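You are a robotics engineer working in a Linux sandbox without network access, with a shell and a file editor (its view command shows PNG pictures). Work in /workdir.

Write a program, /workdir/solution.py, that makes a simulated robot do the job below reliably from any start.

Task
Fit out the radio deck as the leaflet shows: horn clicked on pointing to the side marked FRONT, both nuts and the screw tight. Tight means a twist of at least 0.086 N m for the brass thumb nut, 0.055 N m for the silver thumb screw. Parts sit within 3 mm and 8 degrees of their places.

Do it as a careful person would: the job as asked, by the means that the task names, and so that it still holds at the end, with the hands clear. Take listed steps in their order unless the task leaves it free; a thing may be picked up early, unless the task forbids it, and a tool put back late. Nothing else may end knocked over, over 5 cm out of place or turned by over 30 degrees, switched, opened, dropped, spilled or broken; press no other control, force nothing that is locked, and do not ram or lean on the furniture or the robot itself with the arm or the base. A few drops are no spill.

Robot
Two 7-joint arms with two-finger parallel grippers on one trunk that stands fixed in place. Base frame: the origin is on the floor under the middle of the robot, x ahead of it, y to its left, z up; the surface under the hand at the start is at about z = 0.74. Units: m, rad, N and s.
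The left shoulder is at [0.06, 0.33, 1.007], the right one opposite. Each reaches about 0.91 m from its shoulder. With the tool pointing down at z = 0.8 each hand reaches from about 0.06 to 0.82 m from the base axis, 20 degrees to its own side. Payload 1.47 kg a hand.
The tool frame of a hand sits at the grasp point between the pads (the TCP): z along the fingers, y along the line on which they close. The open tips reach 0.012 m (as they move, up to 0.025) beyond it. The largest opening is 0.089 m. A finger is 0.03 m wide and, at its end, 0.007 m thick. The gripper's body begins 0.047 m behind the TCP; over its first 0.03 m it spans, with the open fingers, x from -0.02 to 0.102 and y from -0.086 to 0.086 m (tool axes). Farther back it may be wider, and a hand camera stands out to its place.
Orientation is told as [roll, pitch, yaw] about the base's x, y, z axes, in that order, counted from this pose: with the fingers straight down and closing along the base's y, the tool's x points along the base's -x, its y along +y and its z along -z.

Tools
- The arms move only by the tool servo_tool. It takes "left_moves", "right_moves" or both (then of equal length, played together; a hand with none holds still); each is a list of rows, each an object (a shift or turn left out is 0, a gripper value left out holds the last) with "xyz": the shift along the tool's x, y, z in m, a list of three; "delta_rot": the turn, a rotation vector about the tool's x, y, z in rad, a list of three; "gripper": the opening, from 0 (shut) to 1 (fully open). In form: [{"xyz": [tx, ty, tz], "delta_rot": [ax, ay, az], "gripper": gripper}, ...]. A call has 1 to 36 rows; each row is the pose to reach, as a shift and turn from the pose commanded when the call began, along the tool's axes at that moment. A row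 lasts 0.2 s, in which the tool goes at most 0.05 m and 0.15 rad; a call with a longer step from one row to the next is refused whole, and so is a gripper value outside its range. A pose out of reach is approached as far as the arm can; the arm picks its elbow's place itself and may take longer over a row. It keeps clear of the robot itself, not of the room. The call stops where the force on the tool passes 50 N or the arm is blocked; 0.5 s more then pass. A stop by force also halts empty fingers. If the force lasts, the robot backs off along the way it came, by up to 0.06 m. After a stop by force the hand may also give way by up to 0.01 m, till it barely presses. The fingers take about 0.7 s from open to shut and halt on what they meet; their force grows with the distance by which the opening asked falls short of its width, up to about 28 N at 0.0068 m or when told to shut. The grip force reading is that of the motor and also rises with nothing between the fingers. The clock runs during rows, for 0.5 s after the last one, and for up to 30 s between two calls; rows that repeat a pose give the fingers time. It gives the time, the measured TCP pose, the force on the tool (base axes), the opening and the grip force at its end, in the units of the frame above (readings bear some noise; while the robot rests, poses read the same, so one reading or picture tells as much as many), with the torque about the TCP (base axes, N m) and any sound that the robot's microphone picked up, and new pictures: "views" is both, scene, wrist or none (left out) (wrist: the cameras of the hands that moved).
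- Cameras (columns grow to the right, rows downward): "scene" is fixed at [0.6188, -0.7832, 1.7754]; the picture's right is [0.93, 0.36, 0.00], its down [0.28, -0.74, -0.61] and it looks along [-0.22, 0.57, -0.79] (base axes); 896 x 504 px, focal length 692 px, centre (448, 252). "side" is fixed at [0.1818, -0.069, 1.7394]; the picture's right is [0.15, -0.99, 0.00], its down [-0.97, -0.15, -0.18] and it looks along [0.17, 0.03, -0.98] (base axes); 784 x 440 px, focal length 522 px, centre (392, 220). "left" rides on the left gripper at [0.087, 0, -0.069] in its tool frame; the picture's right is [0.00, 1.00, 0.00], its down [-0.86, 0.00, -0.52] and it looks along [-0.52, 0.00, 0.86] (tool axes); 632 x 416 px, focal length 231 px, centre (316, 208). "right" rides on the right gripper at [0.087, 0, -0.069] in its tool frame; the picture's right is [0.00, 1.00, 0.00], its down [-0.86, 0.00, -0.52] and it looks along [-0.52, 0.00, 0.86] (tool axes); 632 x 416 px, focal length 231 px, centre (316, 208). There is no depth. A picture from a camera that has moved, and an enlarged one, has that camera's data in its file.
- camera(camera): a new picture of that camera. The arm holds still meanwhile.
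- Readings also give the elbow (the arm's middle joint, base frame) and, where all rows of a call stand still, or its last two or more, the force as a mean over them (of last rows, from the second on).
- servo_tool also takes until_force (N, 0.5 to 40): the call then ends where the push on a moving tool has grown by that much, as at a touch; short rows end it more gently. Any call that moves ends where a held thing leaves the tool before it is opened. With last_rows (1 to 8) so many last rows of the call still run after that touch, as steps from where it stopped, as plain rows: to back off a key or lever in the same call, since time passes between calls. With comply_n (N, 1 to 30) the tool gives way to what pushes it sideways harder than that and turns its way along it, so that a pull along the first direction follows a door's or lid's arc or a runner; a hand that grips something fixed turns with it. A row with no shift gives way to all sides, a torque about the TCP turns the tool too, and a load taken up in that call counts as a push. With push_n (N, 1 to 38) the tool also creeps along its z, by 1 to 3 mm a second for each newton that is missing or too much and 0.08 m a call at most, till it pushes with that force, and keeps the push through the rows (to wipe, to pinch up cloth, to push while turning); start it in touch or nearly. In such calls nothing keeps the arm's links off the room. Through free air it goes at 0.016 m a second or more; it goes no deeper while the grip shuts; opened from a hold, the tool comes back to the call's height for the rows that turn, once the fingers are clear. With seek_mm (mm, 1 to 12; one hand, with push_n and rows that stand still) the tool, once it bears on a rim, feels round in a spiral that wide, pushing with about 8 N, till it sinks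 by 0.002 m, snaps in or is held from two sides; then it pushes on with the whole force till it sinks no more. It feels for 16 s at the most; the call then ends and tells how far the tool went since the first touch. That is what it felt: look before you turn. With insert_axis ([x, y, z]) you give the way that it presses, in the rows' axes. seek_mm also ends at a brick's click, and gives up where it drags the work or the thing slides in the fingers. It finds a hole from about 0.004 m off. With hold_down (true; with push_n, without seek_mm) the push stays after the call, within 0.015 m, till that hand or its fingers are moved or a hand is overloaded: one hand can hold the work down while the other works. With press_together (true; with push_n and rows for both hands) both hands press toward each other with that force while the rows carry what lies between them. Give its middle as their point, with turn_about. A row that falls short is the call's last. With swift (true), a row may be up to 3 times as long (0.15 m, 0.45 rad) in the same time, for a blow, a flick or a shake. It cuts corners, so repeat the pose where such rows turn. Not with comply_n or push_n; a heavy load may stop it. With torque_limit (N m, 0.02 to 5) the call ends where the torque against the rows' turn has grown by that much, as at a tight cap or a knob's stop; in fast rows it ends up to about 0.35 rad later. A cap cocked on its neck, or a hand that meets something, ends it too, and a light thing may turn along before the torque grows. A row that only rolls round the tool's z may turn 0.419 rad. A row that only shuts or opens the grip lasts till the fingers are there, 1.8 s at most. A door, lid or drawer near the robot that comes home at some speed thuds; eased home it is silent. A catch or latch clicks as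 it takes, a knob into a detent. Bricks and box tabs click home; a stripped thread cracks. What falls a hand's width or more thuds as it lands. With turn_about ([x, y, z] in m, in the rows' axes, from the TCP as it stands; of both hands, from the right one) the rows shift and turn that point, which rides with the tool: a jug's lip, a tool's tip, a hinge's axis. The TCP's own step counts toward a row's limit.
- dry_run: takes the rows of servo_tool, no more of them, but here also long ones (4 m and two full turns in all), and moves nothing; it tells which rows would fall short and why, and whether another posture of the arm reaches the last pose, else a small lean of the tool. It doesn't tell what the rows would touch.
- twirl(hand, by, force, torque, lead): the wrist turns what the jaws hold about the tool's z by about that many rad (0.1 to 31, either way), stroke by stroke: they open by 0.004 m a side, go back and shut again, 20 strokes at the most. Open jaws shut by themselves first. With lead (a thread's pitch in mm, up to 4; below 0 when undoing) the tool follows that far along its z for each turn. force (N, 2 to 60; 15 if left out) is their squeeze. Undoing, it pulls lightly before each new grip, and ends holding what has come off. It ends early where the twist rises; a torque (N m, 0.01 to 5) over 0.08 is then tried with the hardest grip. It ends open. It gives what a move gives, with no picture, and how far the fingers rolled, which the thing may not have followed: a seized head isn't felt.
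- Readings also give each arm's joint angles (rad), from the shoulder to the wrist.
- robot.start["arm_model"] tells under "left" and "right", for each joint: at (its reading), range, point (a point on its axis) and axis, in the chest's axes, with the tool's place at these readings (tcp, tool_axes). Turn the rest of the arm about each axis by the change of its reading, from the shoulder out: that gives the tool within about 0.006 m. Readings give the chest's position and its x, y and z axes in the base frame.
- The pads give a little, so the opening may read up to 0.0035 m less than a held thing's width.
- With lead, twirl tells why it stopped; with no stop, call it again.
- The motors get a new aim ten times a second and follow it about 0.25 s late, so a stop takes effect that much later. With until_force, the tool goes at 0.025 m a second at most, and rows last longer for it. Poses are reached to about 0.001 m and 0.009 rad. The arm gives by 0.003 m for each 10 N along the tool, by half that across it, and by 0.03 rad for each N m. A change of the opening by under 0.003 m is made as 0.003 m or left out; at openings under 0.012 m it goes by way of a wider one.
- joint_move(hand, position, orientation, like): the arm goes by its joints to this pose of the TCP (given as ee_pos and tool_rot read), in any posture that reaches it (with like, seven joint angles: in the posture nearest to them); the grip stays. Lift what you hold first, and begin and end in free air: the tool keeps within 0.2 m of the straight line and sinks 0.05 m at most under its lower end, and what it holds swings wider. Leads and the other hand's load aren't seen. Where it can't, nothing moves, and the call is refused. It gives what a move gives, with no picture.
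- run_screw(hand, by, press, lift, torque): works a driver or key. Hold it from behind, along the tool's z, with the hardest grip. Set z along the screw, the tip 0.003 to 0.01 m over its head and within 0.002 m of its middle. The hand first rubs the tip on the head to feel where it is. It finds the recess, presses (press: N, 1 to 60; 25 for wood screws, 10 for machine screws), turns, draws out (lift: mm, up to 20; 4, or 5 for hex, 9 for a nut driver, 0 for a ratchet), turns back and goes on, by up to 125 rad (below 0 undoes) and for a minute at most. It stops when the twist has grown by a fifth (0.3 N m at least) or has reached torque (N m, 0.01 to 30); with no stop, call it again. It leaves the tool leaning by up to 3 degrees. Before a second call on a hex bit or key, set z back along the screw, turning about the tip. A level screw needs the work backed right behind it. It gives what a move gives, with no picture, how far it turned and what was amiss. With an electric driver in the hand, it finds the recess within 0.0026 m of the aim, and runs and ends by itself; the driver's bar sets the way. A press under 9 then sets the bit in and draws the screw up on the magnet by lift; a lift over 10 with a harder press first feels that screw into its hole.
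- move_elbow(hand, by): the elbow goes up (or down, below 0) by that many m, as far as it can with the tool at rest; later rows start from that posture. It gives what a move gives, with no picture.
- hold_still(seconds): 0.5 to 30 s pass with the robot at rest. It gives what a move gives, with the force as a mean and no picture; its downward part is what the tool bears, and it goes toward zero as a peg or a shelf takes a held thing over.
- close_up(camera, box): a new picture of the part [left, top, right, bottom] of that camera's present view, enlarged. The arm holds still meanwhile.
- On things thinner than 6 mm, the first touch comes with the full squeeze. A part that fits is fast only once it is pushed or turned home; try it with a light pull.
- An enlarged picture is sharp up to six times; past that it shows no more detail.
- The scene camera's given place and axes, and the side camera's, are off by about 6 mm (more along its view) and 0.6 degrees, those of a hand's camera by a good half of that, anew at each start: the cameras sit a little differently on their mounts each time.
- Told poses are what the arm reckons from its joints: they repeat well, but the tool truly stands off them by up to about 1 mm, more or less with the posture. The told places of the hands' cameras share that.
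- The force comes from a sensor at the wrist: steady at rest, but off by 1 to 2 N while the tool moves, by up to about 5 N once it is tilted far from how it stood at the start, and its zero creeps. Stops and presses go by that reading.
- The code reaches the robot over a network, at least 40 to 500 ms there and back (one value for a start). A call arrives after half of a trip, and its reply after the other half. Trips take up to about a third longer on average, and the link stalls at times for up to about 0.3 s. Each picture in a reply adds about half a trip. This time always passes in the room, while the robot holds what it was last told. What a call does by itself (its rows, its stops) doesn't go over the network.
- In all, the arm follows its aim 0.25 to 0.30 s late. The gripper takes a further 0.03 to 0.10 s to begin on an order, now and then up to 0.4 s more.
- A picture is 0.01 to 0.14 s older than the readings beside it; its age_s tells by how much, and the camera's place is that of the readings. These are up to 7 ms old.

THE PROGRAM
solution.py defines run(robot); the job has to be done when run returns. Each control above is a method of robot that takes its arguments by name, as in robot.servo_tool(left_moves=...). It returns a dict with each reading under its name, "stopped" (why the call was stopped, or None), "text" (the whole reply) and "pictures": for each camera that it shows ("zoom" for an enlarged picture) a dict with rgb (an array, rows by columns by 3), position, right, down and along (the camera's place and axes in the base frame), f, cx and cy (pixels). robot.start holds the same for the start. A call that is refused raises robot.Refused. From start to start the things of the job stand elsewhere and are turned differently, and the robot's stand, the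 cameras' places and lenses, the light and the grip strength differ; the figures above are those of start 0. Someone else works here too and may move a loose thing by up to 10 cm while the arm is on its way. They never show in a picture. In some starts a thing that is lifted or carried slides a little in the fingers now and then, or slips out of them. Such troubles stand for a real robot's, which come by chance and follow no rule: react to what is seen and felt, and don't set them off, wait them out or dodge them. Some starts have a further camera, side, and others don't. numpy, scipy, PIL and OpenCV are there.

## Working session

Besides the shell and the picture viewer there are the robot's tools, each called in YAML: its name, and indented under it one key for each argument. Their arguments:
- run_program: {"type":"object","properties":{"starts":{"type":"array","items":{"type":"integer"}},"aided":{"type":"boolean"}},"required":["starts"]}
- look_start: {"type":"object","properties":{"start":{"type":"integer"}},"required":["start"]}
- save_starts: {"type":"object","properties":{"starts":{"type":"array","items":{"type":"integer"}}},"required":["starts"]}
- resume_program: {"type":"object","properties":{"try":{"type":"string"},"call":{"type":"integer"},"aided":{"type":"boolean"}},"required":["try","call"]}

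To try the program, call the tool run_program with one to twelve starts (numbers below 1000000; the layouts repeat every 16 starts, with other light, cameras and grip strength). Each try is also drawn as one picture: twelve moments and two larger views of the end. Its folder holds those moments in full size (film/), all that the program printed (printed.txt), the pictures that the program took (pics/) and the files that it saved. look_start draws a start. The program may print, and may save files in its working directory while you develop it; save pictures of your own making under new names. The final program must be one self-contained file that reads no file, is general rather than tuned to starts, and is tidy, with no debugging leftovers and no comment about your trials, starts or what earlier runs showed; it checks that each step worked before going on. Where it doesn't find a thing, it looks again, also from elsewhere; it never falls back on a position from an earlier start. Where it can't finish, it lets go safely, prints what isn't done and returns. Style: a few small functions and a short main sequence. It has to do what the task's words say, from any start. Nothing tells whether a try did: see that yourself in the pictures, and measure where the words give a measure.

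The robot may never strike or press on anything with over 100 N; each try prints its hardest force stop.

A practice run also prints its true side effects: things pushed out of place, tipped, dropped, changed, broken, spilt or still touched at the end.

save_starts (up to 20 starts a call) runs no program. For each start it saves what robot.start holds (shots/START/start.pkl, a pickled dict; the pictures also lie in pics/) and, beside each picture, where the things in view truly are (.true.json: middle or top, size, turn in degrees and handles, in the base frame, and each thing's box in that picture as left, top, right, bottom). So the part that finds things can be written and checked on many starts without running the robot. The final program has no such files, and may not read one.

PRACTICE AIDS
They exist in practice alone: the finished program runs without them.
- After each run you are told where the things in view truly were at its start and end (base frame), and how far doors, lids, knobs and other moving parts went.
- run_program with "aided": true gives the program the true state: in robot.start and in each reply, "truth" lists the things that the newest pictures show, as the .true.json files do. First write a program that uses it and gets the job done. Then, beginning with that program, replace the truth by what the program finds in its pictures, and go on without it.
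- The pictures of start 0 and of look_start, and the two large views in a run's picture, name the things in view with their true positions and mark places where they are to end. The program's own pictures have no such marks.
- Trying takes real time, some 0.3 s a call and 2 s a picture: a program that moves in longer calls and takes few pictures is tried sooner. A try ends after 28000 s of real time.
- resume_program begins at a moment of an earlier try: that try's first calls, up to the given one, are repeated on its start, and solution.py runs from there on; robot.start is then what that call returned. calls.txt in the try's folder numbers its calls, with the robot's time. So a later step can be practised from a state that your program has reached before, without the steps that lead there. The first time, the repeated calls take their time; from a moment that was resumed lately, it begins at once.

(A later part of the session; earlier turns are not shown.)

```bash
cd /workdir && cat src/k_fit.py; cat x/devlog.py x/full.py x/stress.py
```

```text
# ---------------------------------------------------------------- the steps of the leaflet

NUT_TWIST, SCREW_TWIST = 0.086, 0.055


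def sits(part, T, level):
    """Whether a pose is one in the part's seat. What is yet to be fastened must be turned the more exactly."""
    aside, turn = norm((T - part.seat)[:2, 3]), turn_of(inv(part.like(part.seat, T)) @ T)
    limits = (0.2, 0.2, 0.07 if level > part.home else 0.135)
    return aside < 2.5 * MM and part.home - 6 * MM < T[2, 3] < part.level + 1.7 * MM and (abs(turn) < limits).all()


def check_seat(job, hand, part, level):
    """Makes sure by eye, from up to three sides, that a part sits in its seat and no higher than a level."""
    for look in range(3):
        if look:
            step_round(job, hand, part)
        T = measure(job, hand, part, level)
        part.seated = T is not None and sits(part, T, level)
        if part.seated and T[2, 3] < level + 1.7 * MM:
            part.pose = flat(*T[:2, 3], level, yaw_of(T))
            return
    raise Trouble("it is not all the way down" if part.seated else "it does not sit in its seat")


def aim_at_spline(job, servo, horn):
    """The servo has play in its well; the horn goes where its spline has come to stand."""
    T = measure(job, job.hand, servo, servo.home)
    horn.seat[:2, 3] = apply(servo.pose if T is None else T, (-0.01, 0, 0.044))[:2]


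def stand_over(job, tips, opening, yaws):
    """Brings the handier arm upright over a place. Returns it, and its pose with the finger tips there."""
    relief = job.relief()
    stands = [flat(*tips + tip_reach(opening) * UP, yaw) @ DOWN for yaw in yaws]
    hand, stand = min(((hand, T) for hand in job.hands for T in stands),
                      key=lambda pair: 0.5 * pair[0].parked + pair[0].strain(pair[1]) + 0.2 * abs(pair[0].roll(pair[1])))
    bring_out(job, hand, relief)
    travel(hand, raised(stand, 0.022), relief, margin=0.006, opening=max(opening, 0.018))
    see_deck(job, hand, tips)
    return hand, stand


def point_to_front(job, horn):
    """The horn swivels on the spline as it is let go. Shutting the fingers on its arm sets it straight."""
    hand, stand = stand_over(job, horn.seat[:3, 3] - 0.029 * Y + 1.5 * MM * UP, 0.045, (-np.pi / 2, np.pi / 2))
    if descend(hand, stand):
        hand.grip(0.018)
        hand.grip(0)
        hand.grip(0.03)
    glide(hand, [raised(stand, 0.022)])


def put_on(job, part):
    hand, seat = fetch(job, part)
    insert(job, hand, part, seat)
    let_go(hand, part)
    if part.name == "horn" and not part.fast:
        point_to_front(job, part)
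    check_seat(job, job.hand, part, part.level)


def click_on(job, horn):
    """Presses on the horn's hub with the shut fingers, harder and harder until it snaps onto the spline."""
    hand, stand = stand_over(job, np.r_[horn.seat[:2, 3], 0.068], 0, YAWS)
    hand.grip(0)
    hand.straight(stand, 0.005)
    hand.straight(raised(stand, -0.008), 0.002, until_force=2)
    horn.fast = horn.fast or any("snap" in hand.press(force, comply_n=1) for force in (12, 22, 28, 34))
    glide(hand, [raised(stand, 0.02)])
    hand.grip(0.025)
    check_seat(job, hand, horn, horn.home)
    if not horn.fast:
        horn.seated = False
        raise Trouble("it does not click on")


def wind_back(hand, stand, yaw, opening):
    """Opens the fingers, centres them afresh and turns them to a yaw."""
    now = yaw_of(inv(stand) @ hand.tool)
    hand.follow([hand.tool, stand @ flat(0, 0, 0, now)], opening)
    hand.twist(yaw - now, opening)


def turn_home(hand, stand, opening, sweep, twist):
    """Turns what stands between the fingers, stroke by stroke, until it has resisted three times running."""
    stops = 0
    for _ in range(int(70 / sweep)):
        wind_back(hand, stand, -sweep / 2, opening)
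        stops = 0 if hand.twist(sweep, 0, torque_limit=1.25 * twist) else stops + 1
        if stops == 3 or hand.width < opening - 0.008:
            return


def tighten(job, part, tips, sweep, twist):
    """Turns a nut or the screw home with the finger tips at a height, and on until it bears well over twist."""
    opening = part.widths[0] + 0.005
    hand, stand = stand_over(job, np.r_[part.seat[:2, 3], tips], opening, YAWS if sweep > 1 else (0, np.pi))
    if not descend(hand, stand):
        raise Trouble("the fingers do not get round it")
    stand = raised(stand, hand.tool[2, 3] - stand[2, 3])
    turn_home(hand, stand, opening, sweep, twist)
    wind_back(hand, stand, -0.3, opening)
    part.fast = "torque asked" in (hand.call("twirl", by=0.6, force=30, torque=twist + 0.035)["stopped"] or "")
    wind_back(hand, stand, 0, opening)
    glide(hand, [raised(stand, 0.022)])
    check_seat(job, hand, part, part.home)
    if not part.fast:
        raise Trouble("it does not come tight")


def put_aside(job, hand, part):
    """Sets a held part down on the board, to be taken afresh. It is carried high, for it may hang in any way."""
    lift(hand, part, 2 * part.radius)
    relief = job.relief(without=part)
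    stops = stops_for(part, relief, part.rests)
    costs = [grasp_costs([hand], relief, part, T, ROOM_TO_TAKE)[0, part.grasp] + part.offset(T, part.pose)[1] for T in stops]
    as_held = pose((*free_spots(relief, part.radius)[0], 0)) @ part.resting(pose(turn=turn_of(part.pose)))
    set_down(job, hand, part, stops[np.argmin(costs)] if np.isfinite(costs).any() else as_held, 2 * part.radius)


def unload(job, hand, part):
    """Gives what is still in the fingers something to stand on: what it has slipped onto, a free spot, or what is below."""
    def touch_down(by):
        return not hand.straight(raised(hand.tool, -by), 0.003, until_force=3)
    slipped, hand.gripped = not hand.gripped, 0
    hand.grip(0)
    hand.grip(0)  # the first order is cut short if the part is just leaving
    if hand.width > 2 * MM and not (slipped and touch_down(0.006)):
        with suppress(Trouble, hand.robot.Refused):
            put_aside(job, hand, part)
        if part.held is not None:
            touch_down(0.3)


def look_below(job, hand, part):
    """A part that left the fingers may have dropped into its seat, or lie right below."""
    if norm((part.pose - part.seat)[:2, 3]) < 0.012:
        with suppress(Trouble):
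            return check_seat(job, hand, part, part.level)
    relief, place = job.relief(without=part), part.place
    place[2] = min(place[2], relief.wide[relief.cells(place)] + part.middle[2])
    recognise(job, part, hand, place)


def withdraw(job, part):
    """After a failed step: empties the fingers, draws the hand up, and looks where the part has got to."""
    hand = job.hand
    if part.held is not None:
        unload(job, hand, part)
    lost = part.held is not None
    hand.grip(max(hand.width + 0.004, 0.018))
    if lost:
        part.pose, part.held = hand.tool @ part.held, None
    hand.straight(raised(hand.tool, 0.03))
    if lost:
        look_below(job, hand, part)


def fit(job, part, fasten=None, *settings):
    """Puts a part on and fastens it, with fresh tries after trouble."""
    for _ in range(10):
        try:
            if not (part.seated or part.fast):
                put_on(job, part)
            if fasten:
                fasten(job, part, *settings)
            part.done = True
            return
        except (Trouble, job.hand.robot.Refused) as trouble:
            print(f"{part.name}: {trouble}")
            with suppress(Trouble, job.hand.robot.Refused):
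                withdraw(job, part)
    raise Trouble(f"the {part.name} could not be fitted")


def assemble(job):
    servo, clamp, first_nut, second_nut, horn, screw, pack = job.parts
    find_deck(job)
    for hand in job.hands:
        calibrate(job, hand)
    search(job, job.parts, job.hand.tool[:3, 3])
    fit(job, servo)
    fit(job, clamp)
    fit(job, first_nut, tighten, 0.0548, 2.6, NUT_TWIST)
    fit(job, second_nut, tighten, 0.0548, 0.72, NUT_TWIST)  # short strokes, for the servo's boss stands close by
    aim_at_spline(job, servo, horn)
    fit(job, horn, click_on)
    screw.seat[:2, 3] = horn.pose[:2, 3]
    fit(job, screw, tighten, 0.0655, 2.6, SCREW_TWIST)
    fit(job, pack)


def run(robot):
    job = Job(robot)
    try:
        assemble(job)
    except (Trouble, robot.Refused) as trouble:
        print(f"Stopped: {trouble}. Not done: {', '.join(part.name for part in job.parts if not part.done)}.")
    with suppress(Trouble, robot.Refused):
        park(job.hand, job.relief())

import os as _os, pickle as _pk, sys as _sys, time as _time
np.set_printoptions(precision=4,suppress=True,linewidth=200)
LOG=[]
_pi=Picture.__init__
def _pinit(self,data,frame=np.eye(4)): _pi(self,data,frame); self.data=data
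Picture.__init__=_pinit
_hp=Hand.picture
def _hpic(self,point=None,radius=None,tag=None):
    p=_hp(self,point,radius)
    d=dict(p.data); _os.makedirs('lp',exist_ok=True); d['rgb']=f'lp/{len(LOG)}.png'; cv2.imwrite(d['rgb'],p.rgb)
    d.update(tag=tag or _sys._getframe(1).f_code.co_name,hand=self.side,grip_width=self.width,joints=self.read('joint angles'),fix=self.fix.copy(),mount=self.mount.copy(),base=self.base.copy(),tool=self.tool.copy(),truth=getattr(self.robot,'truth',None),call=self.robot.n,fits=[],
             parts=[(q.name,q.pose,q.seated) for q in JOB[0].parts] if JOB else None)
    p.ix=len(LOG); LOG.append(d); return p
Hand.picture=_hpic
JOB=[]
_ji=Job.__init__
def _jinit(self,robot):
    _ji(self,robot if isinstance(robot,Spy) else Spy(robot)); JOB.append(self)
Job.__init__=_jinit
def shape_name(shape):
    for q in JOB[0].parts:
        if q.shape is shape: return q.name
    return 'deck' if shape is DECK else 'finger' if shape is FINGER else '?'
_fe=fit_edges
def fit_edges(views,seen_at,spread,slides,**kw):
    x,share=_fe(views,seen_at,spread,slides,**kw)
    for (shape,p),T in zip(views,seen_at(x)):
        if hasattr(p,'ix'): LOG[p.ix]['fits'].append((shape_name(shape),T,share.mean()))
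    return x,share
class Spy:
    def __init__(s,r): s._r=r; s.start=r.start; s.Refused=r.Refused; s.truth=r.start.get('truth'); s.n=0; s.t=0
    def __getattr__(s,k):
        f=getattr(s._r,k)
        def g(**kw):
            r=f(**kw); s.n+=1; s.t=r.get('time',s.t)
            if 'truth' in r: s.truth=r['truth']
            if 'heard' in r.get('text',''): print(f'   [{s.n}]',[l for l in r['text'].split('\n') if 'heard' in l])
            if (r.get('stopped') and 'as much as was asked' not in r['stopped'] and 'it sank' not in r['stopped'] and 'torque grew' not in r['stopped'] and k!='twirl'): print(f'   [{s.n} t{s.t}] {k} stopped={r.get("stopped")}')
            return r
        return g
def dump():
    _pk.dump(LOG,open('log.pkl','wb'))
def snap(name):
    j=JOB[0]
    _pk.dump(dict(n=j.hands[0].robot.n,hands=[{k:v for k,v in h.__dict__.items() if k not in('robot','reply')} for h in j.hands],parts=[(q.pose,q.seated,dict(held=q.held,grasp=q.grasp,seat=q.seat)) for q in j.parts]),open(f'snap_{name}.pkl','wb'))
    print('SNAP',name,'call',j.hands[0].robot.n)
def state(h,t=''):
    print(t,f'[{h.robot.n}] t',h.reply['time'],'p',(h.tool[:3,3]*1e3).round(1),'F',h.read('force'),'T',h.read('ft_torque'),'w',h.width,h.read('grip_force'),'q',h.read('joint angles').round(2),'roll',round(h.present_roll(),2),h.reply['stopped'] or '')
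def truths(h,key):
    th=h.robot.truth; th=th if isinstance(th,list) else th['things']
    return [t for t in th if key in t['name']]
KEY={'servo':'new steer','clamp':'servo clamp','nut':'thumb nut','horn':'servo horn','screw':'thumb screw','pack':'hard pack'}
def restore(robot,path):
    s=_pk.load(open('/workdir/runs/'+path,'rb')); job=Job.__new__(Job); spy=Spy(robot); spy.n=s['n']; job.hands=[]; job.parts=make_parts(); JOB.append(job)
    for d in s['hands']:
        h=Hand.__new__(Hand); h.drift=np.zeros(3); h.gripped=0; h.__dict__.update(d); h.robot=spy; h.reply=robot.start; job.hands.append(h)
    for q,v in zip(job.parts,s['parts']):
        q.pose,q.seated=v[:2]
        if len(v)>2: q.__dict__.update(v[2])
    job.looks=[0,1]; job.hand=min(job.hands,key=lambda h:h.parked)
    return job
def show(T): return f"{(T[:3,3]*1e3).round(2)} r{np.degrees(turn_of(T)).round(1)}"
def tell(h,part,t=''):
    th=truths(h,KEY[part.name.split()[-1]]); o=f'{t} [{h.robot.n}] {part.name} est '+(show(part.pose) if part.pose is not None else 'None')
    if th and part.pose is not None:
        x=min(th,key=lambda x:norm(apply(h.base,x['centre'])-part.place)); o+=f" | true-est {((apply(h.base,x['centre'])-part.place)*1e3).round(1)} yaw {wrap(np.radians(x['yaw'])+yaw_of(h.base))*57.3:.0f} tilt {x['tilt']}"
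    print(o+f' #{len(LOG)-1}')


def short(h): return ' | '.join(l for l in h.reply['text'].split('\n') if not l.startswith(('left','right','chest','time'))).replace("the force on the tool changed by as much as was asked; the commanded pose now lies on the row's line, as far along as the tool got",'touch').replace('; the commanded pose is now the measured one','')
def brief(h,t=''):
    q=[q for q in JOB[0].parts if q.held is not None]; T=h.read_pose()
    print(t,f'[{h.robot.n}] t',h.reply['time'],('part' if q else 'tool'),((T@q[0].held if q else T)[:3,3]*1e3).round(1),'F',h.read('force'),'T',h.read('ft_torque'),'w',h.width,short(h)[:200])
_fo=Hand.follow
def _follow(self,poses,opening=None,**o):
    r=_fo(self,poses,opening,**o)
    if o and VERBOSE and ('torque_limit' not in o or not r or abs(self.read('ft_torque')[2])>.07): brief(self,'    '+','.join(k for k in o if k!='insert_axis'))
    return r
Hand.follow=_follow
_ca=Hand.call
def _call(self,control,**a):
    r=_ca(self,control,**a)
    if control!='move_elbow' and VERBOSE: brief(self,'    '+control)
    return r
Hand.call=_call
VERBOSE=1

_ms=measure
def measure(job,hand,part,level):
    r=_ms(job,hand,part,level); old=part.pose; part.pose=r; tell(hand,part,'measure'); part.pose=old; return r
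_tk=take
def take(hand,part,grasp):
    tell(hand,part,f'take {hand.side} lean{np.degrees(angle((part.pose@part.grasps[grasp])[:3,2],-UP)):.0f} spot{PAD_SPOTS[grasp%len(PAD_SPOTS)]*1e3}'); _tk(hand,part,grasp)
_run=run; _fit=fit
def fit(job,part,*a):
    snap('to_'+part.name.split()[0]); _fit(job,part,*a)
_sr=search
def search(job,parts,near):
    _sr(job,parts,near)
    for q in parts: tell(job.hand,q,'found')
def run(robot):
    import io,traceback
    t0=_time.time(); out=_sys.stdout; _sys.stdout=open('full.txt','w',buffering=1)
    try: _run(robot)
    except Exception: traceback.print_exc(file=_sys.stdout)
    finally:
        _sys.stdout.close(); _sys.stdout=out; dump()
        L=open('full.txt').read().split('\n'); names=tuple(q.name+':' for q in JOB[0].parts)+('Stopped','Traceback')
        print('; '.join(l[:90] for l in L if l.startswith(names))[:700],'| done',sum(q.done for q in JOB[0].parts),'real %.0f'%(_time.time()-t0))
RNG=np.random.default_rng(0); ARM=[None]
_cy=carry
def carry(job,hand,part,goal,margin=0.012):
    if getattr(part,'dropped',False): return _cy(job,hand,part,goal,margin)
    part.dropped=True
    n=len(hand.leg(goal@inv(part.held))); ARM[0]=int(RNG.uniform(0,1.05)*n); print('ARMED',ARM[0],n)
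    _cy(job,hand,part,goal,margin)
    if ARM[0] is not None: drop(hand)
def drop(hand):
    ARM[0]=None; g,hand.gripped=hand.gripped,0
    hand.grip(hand.width+.008); print('DROP at',(hand.tool[:3,3]*1e3).round(0),'call',hand.robot.n); hand.gripped=g; hand.grip(0); hand.grip(0)
_gl=glide
def glide(hand,way,opening=None):
    if ARM[0] is None or len(way)<3 : return _gl(hand,way,opening)
    if ARM[0]>=len(way): ARM[0]-=len(way); return _gl(hand,way,opening)
    _gl(hand,way[:ARM[0]+1],opening); drop(hand)
def run(robot):
    global RNG
    import traceback
    RNG=np.random.default_rng(int(robot.start['pictures']['left']['rgb'].sum()))
    t0=_time.time(); out=_sys.stdout; _sys.stdout=open('full.txt','w',buffering=1)
    try:
        job=Job(robot); servo,clamp,n1,n2,horn,screw,pack=job.parts
        find_deck(job)
        for hand in job.hands: calibrate(job,hand)
        search(job,job.parts,job.hand.tool[:3,3])
        for part in job.parts:
            snap('to_'+part.name.split()[0])
            try:
                if part in (horn,screw) and not (servo.done and (part is horn or horn.done)): continue
                if part is horn: aim_at_spline(job,servo,horn)
                if part is screw: screw.seat[:2,3]=horn.pose[:2,3]
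                fit(job,part,click_on if part is horn else None)
            except Trouble as t: print('Stopped',t)
    except Exception: traceback.print_exc(file=_sys.stdout)
    finally:
        _sys.stdout.close(); _sys.stdout=out; dump()
        L=open('full.txt').read().split('\n'); names=tuple(q.name+':' for q in JOB[0].parts)+('Stopped','Traceback')
        print('; '.join(l[:60] for l in L if l.startswith(names) and 'slipped' not in l)[:600],'| done',sum(q.done for q in JOB[0].parts),'real %.0f'%(_time.time()-t0))
```

```bash
cd /workdir && cat src/*.py > solution.py && python -m py_compile solution.py && rm -rf /tmp/src_047 && cp -r src /tmp/src_047 && wc -l solution.py
```

```text
1663 solution.py
```

run_program:
  starts: [62,63,64,65,66,67,68,69,70,71]

```text
start 62: the program ran to its end; ended at 1250 s after 694 calls; force stops 0; side effects: none; picture: runs/047_start62/film.png
truly, at the start (base frame, m): new steering servo middle [0.249, 0.182, 0.762], turned -173.0 degrees; blue servo clamp middle [0.455, 0.166, 0.76], turned -90.0 degrees; yellow hard pack middle [0.296, -0.106, 0.762], turned 83.0 degrees; brass thumb nut middle [0.377, 0.227, 0.754], turned -63.0 degrees; brass thumb nut middle [0.376, 0.1, 0.754], turned 164.0 degrees; red servo horn middle [0.445, 0.084, 0.754], turned 154.0 degrees; silver thumb screw middle [0.36, -0.211, 0.756], turned 121.0 degrees; radio deck leaflet middle [0.643, -0.096, 0.873], turned -88.0 degrees; radio deck middle [0.41, -0.05, 0.778], turned -90.0 degrees; green parts board middle [0.41, -0.05, 0.749], turned -90.0 degrees; yellow tool chest middle [0.405, 0.365, 0.764], turned -90.0 degrees; beige tent roll middle [0.312, 0.37, 0.761], turned -90.0 degrees; white cool box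 lid middle [0.485, 0.38, 0.757], turned -90.0 degrees
truly, at the end (base frame, m): new steering servo middle [0.409, -0.001, 0.788], turned -90.0 degrees; blue servo clamp middle [0.41, -0.002, 0.797], turned -90.0 degrees; yellow hard pack middle [0.409, -0.09, 0.78], turned -89.0 degrees; brass thumb nut middle [0.409, -0.036, 0.804], turned -92.0 degrees; brass thumb nut middle [0.409, 0.034, 0.804], turned 156.0 degrees; red servo horn middle [0.398, 0.008, 0.81], turned -88.0 degrees; silver thumb screw middle [0.409, 0.009, 0.817], turned 64.0 degrees; red jerry can middle [0.325, 0.5, 0.774], turned -90.0 degrees; green jerry can middle [0.325, 0.448, 0.774], turned -90.0 degrees; white gas bottle middle [0.41, 0.498, 0.772], turned -90.0 degrees; red fire extinguisher middle [0.41, 0.435, 0.774], turned -90.0 degrees; beige tent roll middle [0.312, 0.37, 0.761], turned -90.0 degrees; yellow tool chest middle [0.405, 0.365, 0.764], turned -90.0 degrees; blue cool box middle [0.485, 0.48, 0.765], turned -90.0 degrees; roof rack middle [0.4, 0.671, 0.785], turned -90.0 degrees; white cool box lid middle [0.485, 0.38, 0.757], turned -90.0 degrees

start 63: the program ran to its end; ended at 1350 s after 693 calls; force stops 0; side effects: none; picture: runs/047_start63/film.png
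truly, at the start (base frame, m): new steering servo middle [0.349, -0.184, 0.762], turned -126.0 degrees; blue servo clamp middle [0.555, 0.166, 0.76], turned -90.0 degrees; yellow hard pack middle [0.563, -0.276, 0.762], turned -69.0 degrees; brass thumb nut middle [0.459, 0.235, 0.754], turned -100.0 degrees; brass thumb nut middle [0.465, 0.165, 0.754], turned -90.0 degrees; red servo horn middle [0.53, 0.087, 0.754], turned -124.0 degrees; silver thumb screw middle [0.446, -0.13, 0.756], turned -10.0 degrees; radio deck middle [0.51, -0.05, 0.778], turned -90.0 degrees; green parts board middle [0.51, -0.05, 0.749], turned -90.0 degrees; beige tent roll middle [0.412, 0.37, 0.761], turned -90.0 degrees; radio deck leaflet middle [0.737, -0.064, 0.873], turned -90.0 degrees; yellow tool chest middle [0.505, 0.365, 0.764], turned -90.0 degrees
truly, at the end (base frame, m): new steering servo middle [0.509, -0.002, 0.788], turned -90.0 degrees; blue servo clamp middle [0.509, -0.002, 0.797], turned -90.0 degrees; yellow hard pack middle [0.509, -0.092, 0.78], turned -90.0 degrees; brass thumb nut middle [0.51, -0.037, 0.804], turned -147.0 degrees; brass thumb nut middle [0.509, 0.033, 0.804], turned -157.0 degrees; red servo horn middle [0.498, 0.008, 0.81], turned -93.0 degrees; silver thumb screw middle [0.509, 0.008, 0.817], turned -93.0 degrees; red jerry can middle [0.425, 0.5, 0.774], turned -90.0 degrees; green jerry can middle [0.425, 0.448, 0.774], turned -90.0 degrees; beige tent roll middle [0.412, 0.37, 0.761], turned -90.0 degrees; white gas bottle middle [0.51, 0.498, 0.772], turned -90.0 degrees; red fire extinguisher middle [0.51, 0.435, 0.774], turned -90.0 degrees; yellow tool chest middle [0.505, 0.365, 0.764], turned -90.0 degrees; roof rack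 middle [0.5, 0.671, 0.785], turned -90.0 degrees; blue cool box middle [0.585, 0.48, 0.765], turned -90.0 degrees; beige parts board middle [0.5, 0.67, 0.749], turned -90.0 degrees
second nut: the fingers did not get round it
horn: it slipped in the fingers

start 64: the program ran to its end; ended at 1299 s after 675 calls; force stops 0; side effects: none; picture: runs/047_start64/film.png
truly, at the start (base frame, m): new steering servo middle [0.325, -0.147, 0.766], turned -177.0 degrees; blue servo clamp middle [0.505, 0.166, 0.76], turned -90.0 degrees; yellow hard pack middle [0.55, -0.174, 0.762], turned 82.0 degrees; brass thumb nut middle [0.415, 0.22, 0.754], turned -90.0 degrees; brass thumb nut middle [0.414, 0.149, 0.754], turned 91.0 degrees; red servo horn middle [0.511, 0.085, 0.754], turned -90.0 degrees; silver thumb screw middle [0.398, -0.248, 0.756], turned 48.0 degrees; radio deck middle [0.46, -0.05, 0.778], turned -90.0 degrees; radio deck leaflet middle [0.697, -0.101, 0.873], turned -90.0 degrees; green parts board middle [0.46, -0.05, 0.749], turned -90.0 degrees; yellow tool chest middle [0.455, 0.365, 0.764], turned -90.0 degrees; white cool box lid middle [0.535, 0.38, 0.757], turned -90.0 degrees
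truly, at the end (base frame, m): new steering servo middle [0.459, -0.001, 0.788], turned -90.0 degrees; blue servo clamp middle [0.46, -0.001, 0.797], turned -90.0 degrees; yellow hard pack middle [0.46, -0.09, 0.78], turned -90.0 degrees; brass thumb nut middle [0.459, -0.036, 0.804], turned -135.0 degrees; brass thumb nut middle [0.459, 0.034, 0.804], turned 58.0 degrees; red servo horn middle [0.448, 0.008, 0.81], turned -84.0 degrees; silver thumb screw middle [0.459, 0.009, 0.817], turned -93.0 degrees; red jerry can middle [0.375, 0.5, 0.774], turned -90.0 degrees; green jerry can middle [0.375, 0.448, 0.774], turned -90.0 degrees; white gas bottle middle [0.46, 0.498, 0.772], turned -90.0 degrees; red fire extinguisher middle [0.46, 0.435, 0.774], turned -90.0 degrees; beige tent roll middle [0.362, 0.37, 0.761], turned -90.0 degrees; yellow tool chest middle [0.455, 0.365, 0.764], turned -90.0 degrees; roof rack middle [0.45, 0.671, 0.785], turned -90.0 degrees; blue cool box middle [0.535, 0.48, 0.765], turned -90.0 degrees; beige parts board middle [0.45, 0.67, 0.749], turned -90.0 degrees

start 65: the program ran to its end; ended at 1412 s after 824 calls; force stops 0; side effects: none; picture: runs/047_start65/film.png
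truly, at the start (base frame, m): new steering servo middle [0.369, 0.139, 0.762], turned 7.0 degrees; blue servo clamp middle [0.555, 0.116, 0.76], turned -90.0 degrees; yellow hard pack middle [0.542, -0.397, 0.762], turned 30.0 degrees; brass thumb nut middle [0.436, 0.222, 0.744], turned -149.0 degrees; brass thumb nut middle [0.465, 0.115, 0.754], turned -90.0 degrees; red servo horn middle [0.538, 0.038, 0.754], turned 135.0 degrees; silver thumb screw middle [0.46, -0.24, 0.761], turned -90.0 degrees; radio deck middle [0.51, -0.1, 0.778], turned -90.0 degrees; green parts board middle [0.51, -0.1, 0.749], turned -90.0 degrees; beige tent roll middle [0.412, 0.32, 0.761], turned -90.0 degrees; yellow tool chest middle [0.505, 0.315, 0.764], turned -90.0 degrees; radio deck leaflet middle [0.743, -0.083, 0.873], turned -88.0 degrees; green jerry can middle [0.425, 0.398, 0.774], turned -90.0 degrees; red fire extinguisher middle [0.51, 0.385, 0.774], turned -90.0 degrees; white cool box lid middle [0.585, 0.33, 0.757], turned -90.0 degrees
truly, at the end (base frame, m): new steering servo middle [0.507, -0.051, 0.788], turned -89.0 degrees; blue servo clamp middle [0.507, -0.051, 0.797], turned -89.0 degrees; yellow hard pack middle [0.509, -0.142, 0.78], turned -89.0 degrees; brass thumb nut middle [0.506, -0.016, 0.804], turned 176.0 degrees; brass thumb nut middle [0.508, -0.086, 0.804], turned -123.0 degrees; red servo horn middle [0.496, -0.041, 0.81], turned -89.0 degrees; silver thumb screw middle [0.507, -0.041, 0.817], turned 97.0 degrees; red jerry can middle [0.425, 0.45, 0.774], turned -90.0 degrees; green jerry can middle [0.425, 0.398, 0.774], turned -90.0 degrees; white gas bottle middle [0.51, 0.448, 0.772], turned -90.0 degrees; beige tent roll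 middle [0.412, 0.32, 0.761], turned -90.0 degrees; roof rack middle [0.5, 0.621, 0.785], turned -90.0 degrees; red fire extinguisher middle [0.51, 0.385, 0.774], turned -90.0 degrees; beige parts board middle [0.5, 0.62, 0.749], turned -90.0 degrees; yellow tool chest middle [0.505, 0.315, 0.764], turned -90.0 degrees; blue cool box middle [0.585, 0.43, 0.765], turned -90.0 degrees
second nut: it does not come tight
screw: it does not sit in its seat

start 66: the program ran to its end; ended at 1147 s after 649 calls; force stops 0; side effects: none; picture: runs/047_start66/film.png
truly, at the start (base frame, m): new steering servo middle [0.708, 0.004, 0.772], turned 113.0 degrees; blue servo clamp middle [0.655, 0.166, 0.76], turned -90.0 degrees; yellow hard pack middle [0.476, -0.071, 0.759], turned 23.0 degrees; brass thumb nut middle [0.565, 0.22, 0.754], turned -90.0 degrees; brass thumb nut middle [0.565, 0.165, 0.754], turned -90.0 degrees; red servo horn middle [0.661, 0.085, 0.754], turned -90.0 degrees; silver thumb screw middle [0.581, -0.234, 0.756], turned -23.0 degrees; beige tent roll middle [0.512, 0.37, 0.761], turned -90.0 degrees; yellow tool chest middle [0.605, 0.365, 0.764], turned -90.0 degrees; green jerry can middle [0.525, 0.448, 0.774], turned -90.0 degrees; radio deck middle [0.61, -0.05, 0.778], turned -90.0 degrees; green parts board middle [0.61, -0.05, 0.749], turned -90.0 degrees; red fire extinguisher middle [0.61, 0.435, 0.774], turned -90.0 degrees; white cool box lid middle [0.685, 0.38, 0.757], turned -90.0 degrees; red jerry can middle [0.525, 0.5, 0.774], turned -90.0 degrees
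truly, at the end (base frame, m): new steering servo middle [0.609, -0.002, 0.788], turned -90.0 degrees; blue servo clamp middle [0.61, -0.002, 0.797], turned -90.0 degrees; yellow hard pack middle [0.609, -0.092, 0.78], turned -89.0 degrees; brass thumb nut middle [0.609, -0.037, 0.804], turned -123.0 degrees; brass thumb nut middle [0.609, 0.033, 0.804], turned -178.0 degrees; red servo horn middle [0.598, 0.009, 0.81], turned -92.0 degrees; silver thumb screw middle [0.609, 0.008, 0.817], turned 77.0 degrees; red jerry can middle [0.525, 0.5, 0.774], turned -90.0 degrees; green jerry can middle [0.525, 0.448, 0.774], turned -90.0 degrees; beige tent roll middle [0.512, 0.37, 0.761], turned -90.0 degrees; white gas bottle middle [0.61, 0.498, 0.772], turned -90.0 degrees; red fire extinguisher middle [0.61, 0.435, 0.774], turned -90.0 degrees; yellow tool chest middle [0.605, 0.365, 0.764], turned -90.0 degrees; roof rack middle [0.6, 0.671, 0.785], turned -90.0 degrees; beige parts board middle [0.6, 0.67, 0.749], turned -90.0 degrees; blue cool box middle [0.685, 0.48, 0.765], turned -90.0 degrees

start 67: the program ran to its end; ended at 1202 s after 665 calls; force stops 0; side effects: none; picture: runs/047_start67/film.png
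truly, at the start (base frame, m): new steering servo middle [0.506, -0.039, 0.772], turned -99.0 degrees; blue servo clamp middle [0.455, 0.166, 0.76], turned -90.0 degrees; yellow hard pack middle [0.271, -0.171, 0.759], turned -179.0 degrees; brass thumb nut middle [0.367, 0.195, 0.754], turned 96.0 degrees; brass thumb nut middle [0.365, 0.165, 0.754], turned -90.0 degrees; red servo horn middle [0.461, 0.085, 0.754], turned -90.0 degrees; silver thumb screw middle [0.352, -0.172, 0.756], turned 151.0 degrees; radio deck middle [0.41, -0.05, 0.778], turned -90.0 degrees; green parts board middle [0.41, -0.05, 0.749], turned -90.0 degrees; radio deck leaflet middle [0.635, -0.049, 0.873], turned -89.0 degrees; yellow tool chest middle [0.405, 0.365, 0.764], turned -90.0 degrees; white cool box lid middle [0.485, 0.38, 0.757], turned -90.0 degrees; beige tent roll middle [0.312, 0.37, 0.761], turned -90.0 degrees; red fire extinguisher middle [0.41, 0.435, 0.774], turned -90.0 degrees; green jerry can middle [0.325, 0.448, 0.774], turned -90.0 degrees; blue cool box middle [0.485, 0.48, 0.765], turned -90.0 degrees
truly, at the end (base frame, m): new steering servo middle [0.409, 0.0, 0.788], turned -90.0 degrees; blue servo clamp middle [0.41, 0.0, 0.797], turned -90.0 degrees; yellow hard pack middle [0.41, -0.089, 0.78], turned -90.0 degrees; brass thumb nut middle [0.41, -0.035, 0.804], turned 68.0 degrees; brass thumb nut middle [0.409, 0.035, 0.804], turned -104.0 degrees; red servo horn middle [0.398, 0.01, 0.81], turned -87.0 degrees; silver thumb screw middle [0.409, 0.01, 0.817], turned 102.0 degrees; red jerry can middle [0.325, 0.5, 0.774], turned -90.0 degrees; green jerry can middle [0.325, 0.448, 0.774], turned -90.0 degrees; white gas bottle middle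 [0.41, 0.498, 0.772], turned -90.0 degrees; red fire extinguisher middle [0.41, 0.435, 0.774], turned -90.0 degrees; beige tent roll middle [0.312, 0.37, 0.761], turned -90.0 degrees; yellow tool chest middle [0.405, 0.365, 0.764], turned -90.0 degrees; blue cool box middle [0.485, 0.48, 0.765], turned -90.0 degrees; roof rack middle [0.4, 0.671, 0.785], turned -90.0 degrees; white cool box lid middle [0.485, 0.38, 0.757], turned -90.0 degrees

start 68: the program ran to its end; ended at 1413 s after 706 calls; force stops 0; side effects: none; picture: runs/047_start68/film.png
truly, at the start (base frame, m): new steering servo middle [0.797, -0.071, 0.772], turned 39.0 degrees; blue servo clamp middle [0.755, 0.266, 0.76], turned -90.0 degrees; yellow hard pack middle [0.686, -0.217, 0.762], turned 0.0 degrees; brass thumb nut middle [0.665, 0.32, 0.754], turned -90.0 degrees; brass thumb nut middle [0.673, 0.21, 0.754], turned 0.0 degrees; red servo horn middle [0.761, 0.185, 0.754], turned -90.0 degrees; silver thumb screw middle [0.672, -0.121, 0.756], turned 114.0 degrees; red jerry can middle [0.625, 0.6, 0.774], turned -90.0 degrees; green jerry can middle [0.625, 0.548, 0.774], turned -90.0 degrees; beige tent roll middle [0.612, 0.47, 0.761], turned -90.0 degrees; white gas bottle middle [0.71, 0.598, 0.772], turned -90.0 degrees; roof rack middle [0.7, 0.771, 0.785], turned -90.0 degrees; red fire extinguisher middle [0.71, 0.535, 0.774], turned -90.0 degrees; beige parts board middle [0.7, 0.77, 0.749], turned -90.0 degrees; yellow tool chest middle [0.705, 0.465, 0.764], turned -90.0 degrees; blue cool box middle [0.785, 0.58, 0.765], turned -90.0 degrees
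truly, at the end (base frame, m): new steering servo middle [0.71, 0.099, 0.788], turned -90.0 degrees; blue servo clamp middle [0.711, 0.099, 0.797], turned -90.0 degrees; yellow hard pack middle [0.71, 0.008, 0.78], turned -89.0 degrees; brass thumb nut middle [0.71, 0.133, 0.804], turned 171.0 degrees; brass thumb nut middle [0.71, 0.063, 0.804], turned -20.0 degrees; red servo horn middle [0.699, 0.109, 0.81], turned -89.0 degrees; silver thumb screw middle [0.71, 0.109, 0.817], turned 101.0 degrees; beige tent roll middle [0.612, 0.47, 0.761], turned -90.0 degrees; green jerry can middle [0.625, 0.548, 0.774], turned -90.0 degrees; red jerry can middle [0.625, 0.6, 0.774], turned -90.0 degrees

start 69: the program ran to its end; ended at 1385 s after 776 calls; force stops 0; side effects: none; picture: runs/047_start69/film.png
truly, at the start (base frame, m): new steering servo middle [0.509, 0.248, 0.772], turned 154.0 degrees; blue servo clamp middle [0.505, 0.166, 0.76], turned -90.0 degrees; yellow hard pack middle [0.369, -0.274, 0.762], turned -52.0 degrees; brass thumb nut middle [0.299, 0.243, 0.744], turned 130.0 degrees; brass thumb nut middle [0.415, 0.165, 0.754], turned -90.0 degrees; red servo horn middle [0.498, 0.089, 0.755], turned 133.0 degrees; silver thumb screw middle [0.41, -0.19, 0.761], turned -90.0 degrees; yellow tool chest middle [0.455, 0.365, 0.764], turned -90.0 degrees; white cool box lid middle [0.535, 0.38, 0.757], turned -90.0 degrees; beige tent roll middle [0.362, 0.37, 0.761], turned -90.0 degrees; red fire extinguisher middle [0.46, 0.435, 0.774], turned -90.0 degrees; green jerry can middle [0.375, 0.448, 0.774], turned -90.0 degrees; radio deck middle [0.46, -0.05, 0.778], turned -90.0 degrees; blue cool box middle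 [0.535, 0.48, 0.765], turned -90.0 degrees; radio deck leaflet middle [0.69, -0.033, 0.873], turned -91.0 degrees; white gas bottle middle [0.46, 0.498, 0.772], turned -90.0 degrees
truly, at the end (base frame, m): new steering servo middle [0.459, -0.001, 0.788], turned -89.0 degrees; blue servo clamp middle [0.459, -0.002, 0.797], turned -89.0 degrees; yellow hard pack middle [0.459, -0.092, 0.78], turned -89.0 degrees; brass thumb nut middle [0.458, 0.034, 0.804], turned -126.0 degrees; brass thumb nut middle [0.459, -0.036, 0.804], turned -133.0 degrees; red servo horn middle [0.448, 0.008, 0.81], turned -87.0 degrees; silver thumb screw middle [0.459, 0.009, 0.817], turned -123.0 degrees; red jerry can middle [0.375, 0.5, 0.774], turned -90.0 degrees; green jerry can middle [0.375, 0.448, 0.774], turned -90.0 degrees; white gas bottle middle [0.46, 0.498, 0.772], turned -90.0 degrees; red fire extinguisher middle [0.46, 0.435, 0.774], turned -90.0 degrees; beige tent roll middle [0.362, 0.37, 0.761], turned -90.0 degrees; yellow tool chest middle [0.455, 0.365, 0.764], turned -90.0 degrees; roof rack middle [0.45, 0.671, 0.785], turned -90.0 degrees; blue cool box middle [0.535, 0.48, 0.765], turned -90.0 degrees; beige parts board middle [0.45, 0.67, 0.749], turned -90.0 degrees
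screw: it does not go in

start 70: the program ran to its end; ended at 1294 s after 695 calls; force stops 0; side effects: none; picture: runs/047_start70/film.png
truly, at the start (base frame, m): new steering servo middle [0.306, -0.201, 0.772], turned -167.0 degrees; blue servo clamp middle [0.455, 0.166, 0.76], turned -90.0 degrees; yellow hard pack middle [0.266, -0.045, 0.758], turned -112.0 degrees; brass thumb nut middle [0.258, 0.239, 0.744], turned 131.0 degrees; brass thumb nut middle [0.365, 0.165, 0.754], turned -90.0 degrees; red servo horn middle [0.442, 0.084, 0.754], turned 66.0 degrees; silver thumb screw middle [0.349, -0.259, 0.756], turned -91.0 degrees; radio deck leaflet middle [0.645, -0.14, 0.873], turned -92.0 degrees; radio deck middle [0.41, -0.05, 0.778], turned -90.0 degrees; green parts board middle [0.41, -0.05, 0.749], turned -90.0 degrees; yellow tool chest middle [0.405, 0.365, 0.764], turned -90.0 degrees; beige tent roll middle [0.312, 0.37, 0.761], turned -90.0 degrees
truly, at the end (base frame, m): new steering servo middle [0.41, -0.001, 0.788], turned -90.0 degrees; blue servo clamp middle [0.41, -0.001, 0.797], turned -90.0 degrees; yellow hard pack middle [0.409, -0.092, 0.78], turned -90.0 degrees; brass thumb nut middle [0.409, 0.034, 0.804], turned 167.0 degrees; brass thumb nut middle [0.41, -0.036, 0.804], turned -119.0 degrees; red servo horn middle [0.399, 0.009, 0.81], turned -87.0 degrees; silver thumb screw middle [0.41, 0.009, 0.817], turned 77.0 degrees; red jerry can middle [0.325, 0.5, 0.774], turned -90.0 degrees; green jerry can middle [0.325, 0.448, 0.774], turned -90.0 degrees; white gas bottle middle [0.41, 0.498, 0.772], turned -90.0 degrees; red fire extinguisher middle [0.41, 0.435, 0.774], turned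 -90.0 degrees; beige tent roll middle [0.312, 0.37, 0.761], turned -90.0 degrees; yellow tool chest middle [0.405, 0.365, 0.764], turned -90.0 degrees; blue cool box middle [0.485, 0.48, 0.765], turned -90.0 degrees; roof rack middle [0.4, 0.671, 0.785], turned -90.0 degrees; white cool box lid middle [0.485, 0.38, 0.757], turned -90.0 degrees

start 71: the program ran to its end; ended at 1189 s after 674 calls; force stops 0; side effects: none; picture: runs/047_start71/film.png
truly, at the start (base frame, m): new steering servo middle [0.251, -0.126, 0.762], turned 131.0 degrees; blue servo clamp middle [0.455, 0.116, 0.76], turned -90.0 degrees; yellow hard pack middle [0.393, -0.395, 0.762], turned 150.0 degrees; brass thumb nut middle [0.365, 0.17, 0.754], turned -90.0 degrees; brass thumb nut middle [0.365, 0.115, 0.754], turned -90.0 degrees; red servo horn middle [0.461, 0.035, 0.754], turned -90.0 degrees; silver thumb screw middle [0.345, -0.245, 0.756], turned -169.0 degrees; radio deck leaflet middle [0.639, -0.102, 0.873], turned -90.0 degrees; radio deck middle [0.41, -0.1, 0.778], turned -90.0 degrees; green parts board middle [0.41, -0.1, 0.749], turned -90.0 degrees; yellow tool chest middle [0.405, 0.315, 0.764], turned -90.0 degrees; white cool box lid middle [0.485, 0.33, 0.757], turned -90.0 degrees
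truly, at the end (base frame, m): new steering servo middle [0.408, -0.051, 0.788], turned -90.0 degrees; blue servo clamp middle [0.409, -0.051, 0.797], turned -90.0 degrees; yellow hard pack middle [0.409, -0.142, 0.78], turned -89.0 degrees; brass thumb nut middle [0.409, -0.086, 0.804], turned 164.0 degrees; brass thumb nut middle [0.408, -0.016, 0.804], turned -97.0 degrees; red servo horn middle [0.397, -0.042, 0.81], turned -87.0 degrees; silver thumb screw middle [0.408, -0.041, 0.817], turned -77.0 degrees; red jerry can middle [0.325, 0.45, 0.774], turned -90.0 degrees; white gas bottle middle [0.41, 0.448, 0.772], turned -90.0 degrees; green jerry can middle [0.325, 0.398, 0.774], turned -90.0 degrees; red fire extinguisher middle [0.41, 0.385, 0.774], turned -90.0 degrees; roof rack middle [0.4, 0.621, 0.785], turned -90.0 degrees; blue cool box middle [0.485, 0.43, 0.765], turned -90.0 degrees; beige parts board middle [0.4, 0.62, 0.749], turned -90.0 degrees; beige tent roll middle [0.312, 0.32, 0.761], turned -90.0 degrees; yellow tool chest middle [0.405, 0.315, 0.764], turned -90.0 degrees
```

View /workdir/runs/047_start65/film.png

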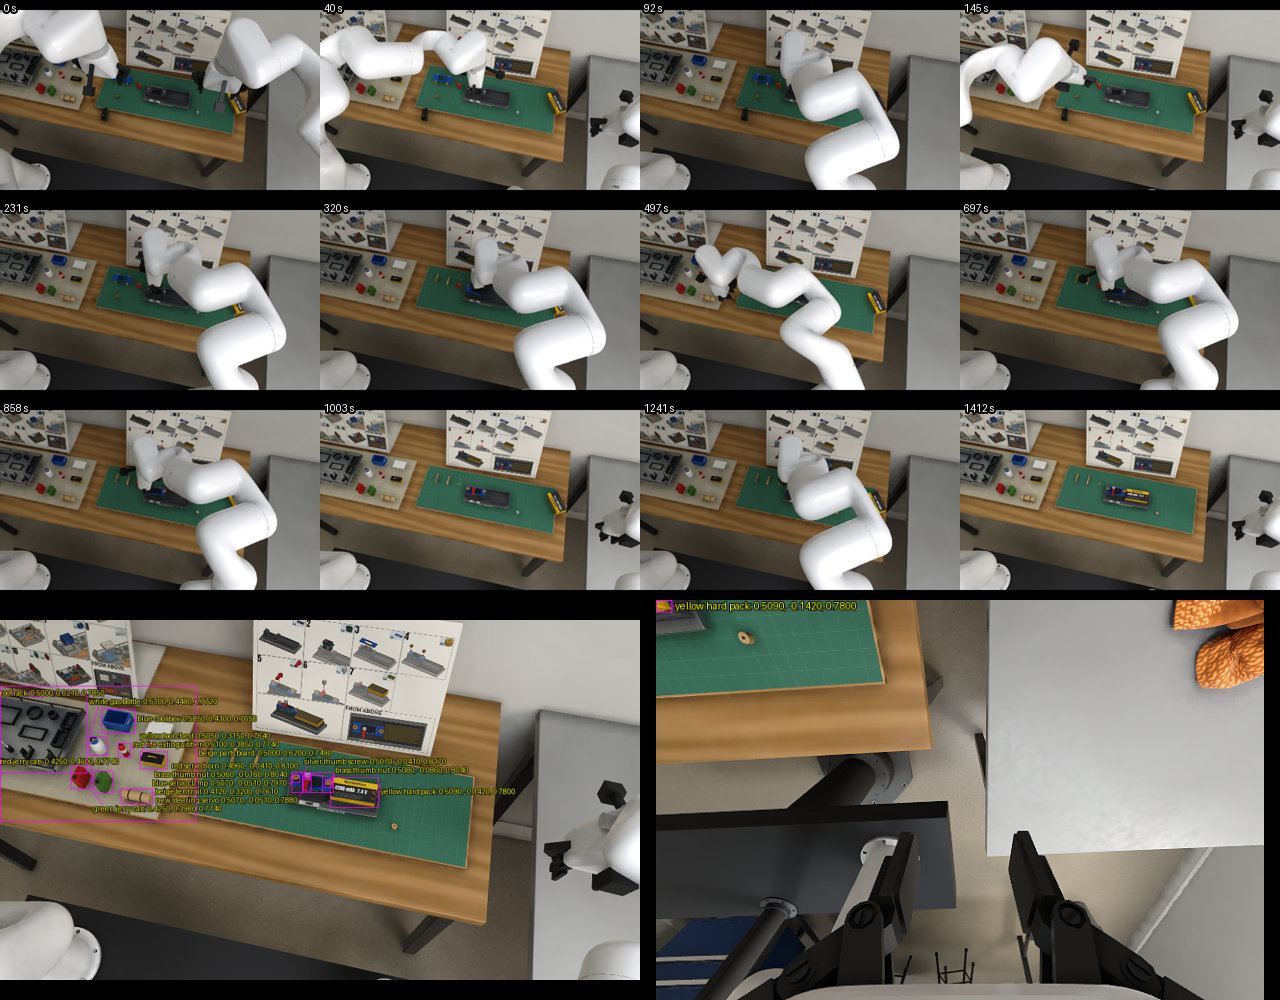

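```bash
cd /workdir && ls runs/047_start65 && cat runs/047_start65/printed.txt && wc -l runs/047_start65/calls.txt && grep -n -i "twirl" runs/047_start65/calls.txt | cut -c1-400; sed -n 1,5p runs/047_start65/calls.txt | cut -c1-300
```

```text
calls.txt
film
film.png
pics
printed.txt
solution.py
second nut: it does not come tight
screw: it does not sit in its seat
824 runs/047_start65/calls.txt
258:258 486.4 s twirl
480:480 819.8 s twirl
504:504 856.2 s twirl
773:773 1297.7 s twirl
1 1.1 s servo_tool
2 6.6 s servo_tool
3 8.0 s move_elbow
4 9.6 s servo_tool
5 10.5 s servo_tool
```

```bash
cd /workdir && ls runs/047_start65/pics | grep png | wc -l; ls runs/047_start65/pics | grep png | awk -F_ '{printf "%s ", $0}' | cut -c1-2500; echo; cat mont.py; sed -n '440,510p' runs/047_start65/calls.txt | awk '{printf "%s:%s:%s ", $1,$2,substr($4,1,5)}'
```

```text
191
000_left.png 000_right.png 000_scene.png 000_side.png 012_zoom.png 013_left.png 015_zoom.png 021_zoom.png 027_zoom.png 028_zoom.png 033_zoom.png 034_zoom.png 039_zoom.png 052_zoom.png 057_zoom.png 058_zoom.png 063_zoom.png 064_zoom.png 069_zoom.png 082_zoom.png 083_zoom.png 084_zoom.png 085_zoom.png 087_zoom.png 089_zoom.png 091_zoom.png 092_zoom.png 094_zoom.png 095_zoom.png 099_zoom.png 100_zoom.png 102_zoom.png 104_zoom.png 105_zoom.png 115_zoom.png 116_zoom.png 117_zoom.png 123_zoom.png 128_zoom.png 133_zoom.png 134_zoom.png 136_zoom.png 137_zoom.png 139_zoom.png 140_zoom.png 142_zoom.png 143_zoom.png 145_zoom.png 146_zoom.png 152_zoom.png 155_zoom.png 156_zoom.png 163_zoom.png 168_zoom.png 173_zoom.png 174_zoom.png 176_zoom.png 177_zoom.png 179_zoom.png 180_zoom.png 182_zoom.png 183_zoom.png 185_zoom.png 186_zoom.png 192_zoom.png 195_zoom.png 196_zoom.png 200_zoom.png 206_zoom.png 210_zoom.png 211_zoom.png 213_zoom.png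 214_zoom.png 216_zoom.png 217_zoom.png 219_zoom.png 220_zoom.png 222_zoom.png 223_zoom.png 229_zoom.png 232_zoom.png 233_zoom.png 237_zoom.png 303_zoom.png 304_zoom.png 309_zoom.png 314_zoom.png 318_zoom.png 319_zoom.png 321_zoom.png 322_zoom.png 324_zoom.png 325_zoom.png 333_zoom.png 335_zoom.png 336_zoom.png 338_zoom.png 339_zoom.png 341_zoom.png 342_zoom.png 346_zoom.png 349_zoom.png 350_zoom.png 354_zoom.png 535_zoom.png 536_zoom.png 542_zoom.png 560_zoom.png 561_zoom.png 562_zoom.png 563_zoom.png 567_zoom.png 576_zoom.png 580_zoom.png 586_zoom.png 590_zoom.png 597_zoom.png 602_zoom.png 607_zoom.png 608_zoom.png 610_zoom.png 611_zoom.png 613_zoom.png 614_zoom.png 616_zoom.png 617_zoom.png 619_zoom.png 620_zoom.png 626_zoom.png 632_zoom.png 638_zoom.png 639_zoom.png 643_zoom.png 653_zoom.png 654_zoom.png 665_zoom.png 670_zoom.png 674_zoom.png 675_zoom.png 677_zoom.png 678_zoom.png 680_zoom.png 681_zoom.png 685_zoom.png 688_zoom.png 689_zoom.png 693_zoom.png 694_zoom.png 698_zoom.png 699_zoom.png 705_zoom.png 716_zoom.png 717_zoom.png 721_zoom.png 726_zoom.png 731_zoom.png 745_zoom.png 749_zoom.png 754_zoom.png 759_zoom.png 760_zoom.png 765_zoom.png 766_zoom.png 768_zoom.png 769_zoom.png 771_zoom.png 772_zoom.png 774_zoom.png 775_zoom.png 781_zoom.png 785_zoom.png 786_zoom.png 791_zoom.png 836_zoom.png 837_zoom.png 842_zoom.png 846_zoom.png 851_zoom.png 857_zoom.png 858_zoom.png 860_zoom.png 861_zoom.png 863_zoom.png 864_zoom.png 866_zoom.png 867_zoom.png 869_zoom.png 870_zoom.png 875_zoom.png 878_zoom.png 879_zoom.png 

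import sys
from PIL import Image, ImageDraw
def mont(files, out, cols, w=None, labels=None):
    ims=[Image.open(f).convert('RGB') if isinstance(f,str) else f for f in files]
    if w: ims=[i.resize((w,int(i.height*w/i.width)),Image.LANCZOS) for i in ims]
    W=max(i.width for i in ims);H=max(i.height for i in ims)
    rows=(len(ims)+cols-1)//cols
    o=Image.new('RGB',(W*cols,H*rows))
    for k,i in enumerate(ims):
        o.paste(i,((k%cols)*W,(k//cols)*H))
        t=labels[k] if labels else (files[k][-28:] if isinstance(files[k],str) else str(k))
        d=ImageDraw.Draw(o); d.rectangle([(k%cols)*W,(k//cols)*H,(k%cols)*W+6*len(t)+4,(k//cols)*H+12],fill=(0,0,0)); d.text(((k%cols)*W+2,(k//cols)*H),t,fill=(255,255,0))
    o.save(out)
if __name__=='__main__':
    mont(sys.argv[4:],sys.argv[1],int(sys.argv[2]),int(sys.argv[3]) or None)
440:757.5:servo 441:759.3:servo 442:760.6:servo 443:762.2:servo 444:764.0:servo 445:765.2:servo 446:767.0:servo 447:768.9:servo 448:770.1:servo 449:771.7:servo 450:773.5:servo 451:774.5:servo 452:776.2:servo 453:778.0:servo 454:779.2:servo 455:780.8:servo 456:782.6:servo 457:784.1:servo 458:785.7:servo 459:787.5:servo 460:788.7:servo 461:791.1:servo 462:793.7:servo 463:795.0:servo 464:796.6:servo 465:798.4:servo 466:799.6:servo 467:801.2:servo 468:803.1:servo 469:804.3:servo 470:806.0:servo 471:808.5:servo 472:809.7:servo 473:811.2:servo 474:812.6:servo 475:813.8:servo 476:814.8:servo 477:816.2:servo 478:817.5:servo 479:818.5:servo 480:819.8:twirl 481:821.0:servo 482:822.2:servo 483:823.0:servo 484:823.1:close 485:823.4:close 486:824.8:servo 487:825.9:servo 488:827.3:servo 489:828.5:servo 490:829.3:servo 491:829.4:close 492:831.5:servo 493:832.5:servo 494:833.7:servo 495:835.2:servo 496:836.4:servo 497:837.4:servo 498:838.8:servo 499:840.0:servo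 500:841.0:servo 501:842.4:servo 502:843.6:servo 503:844.6:servo 504:856.2:twirl 505:857.3:servo 506:858.3:servo 507:859.1:servo 508:859.2:close 509:859.5:close 510:859.7:close 
```

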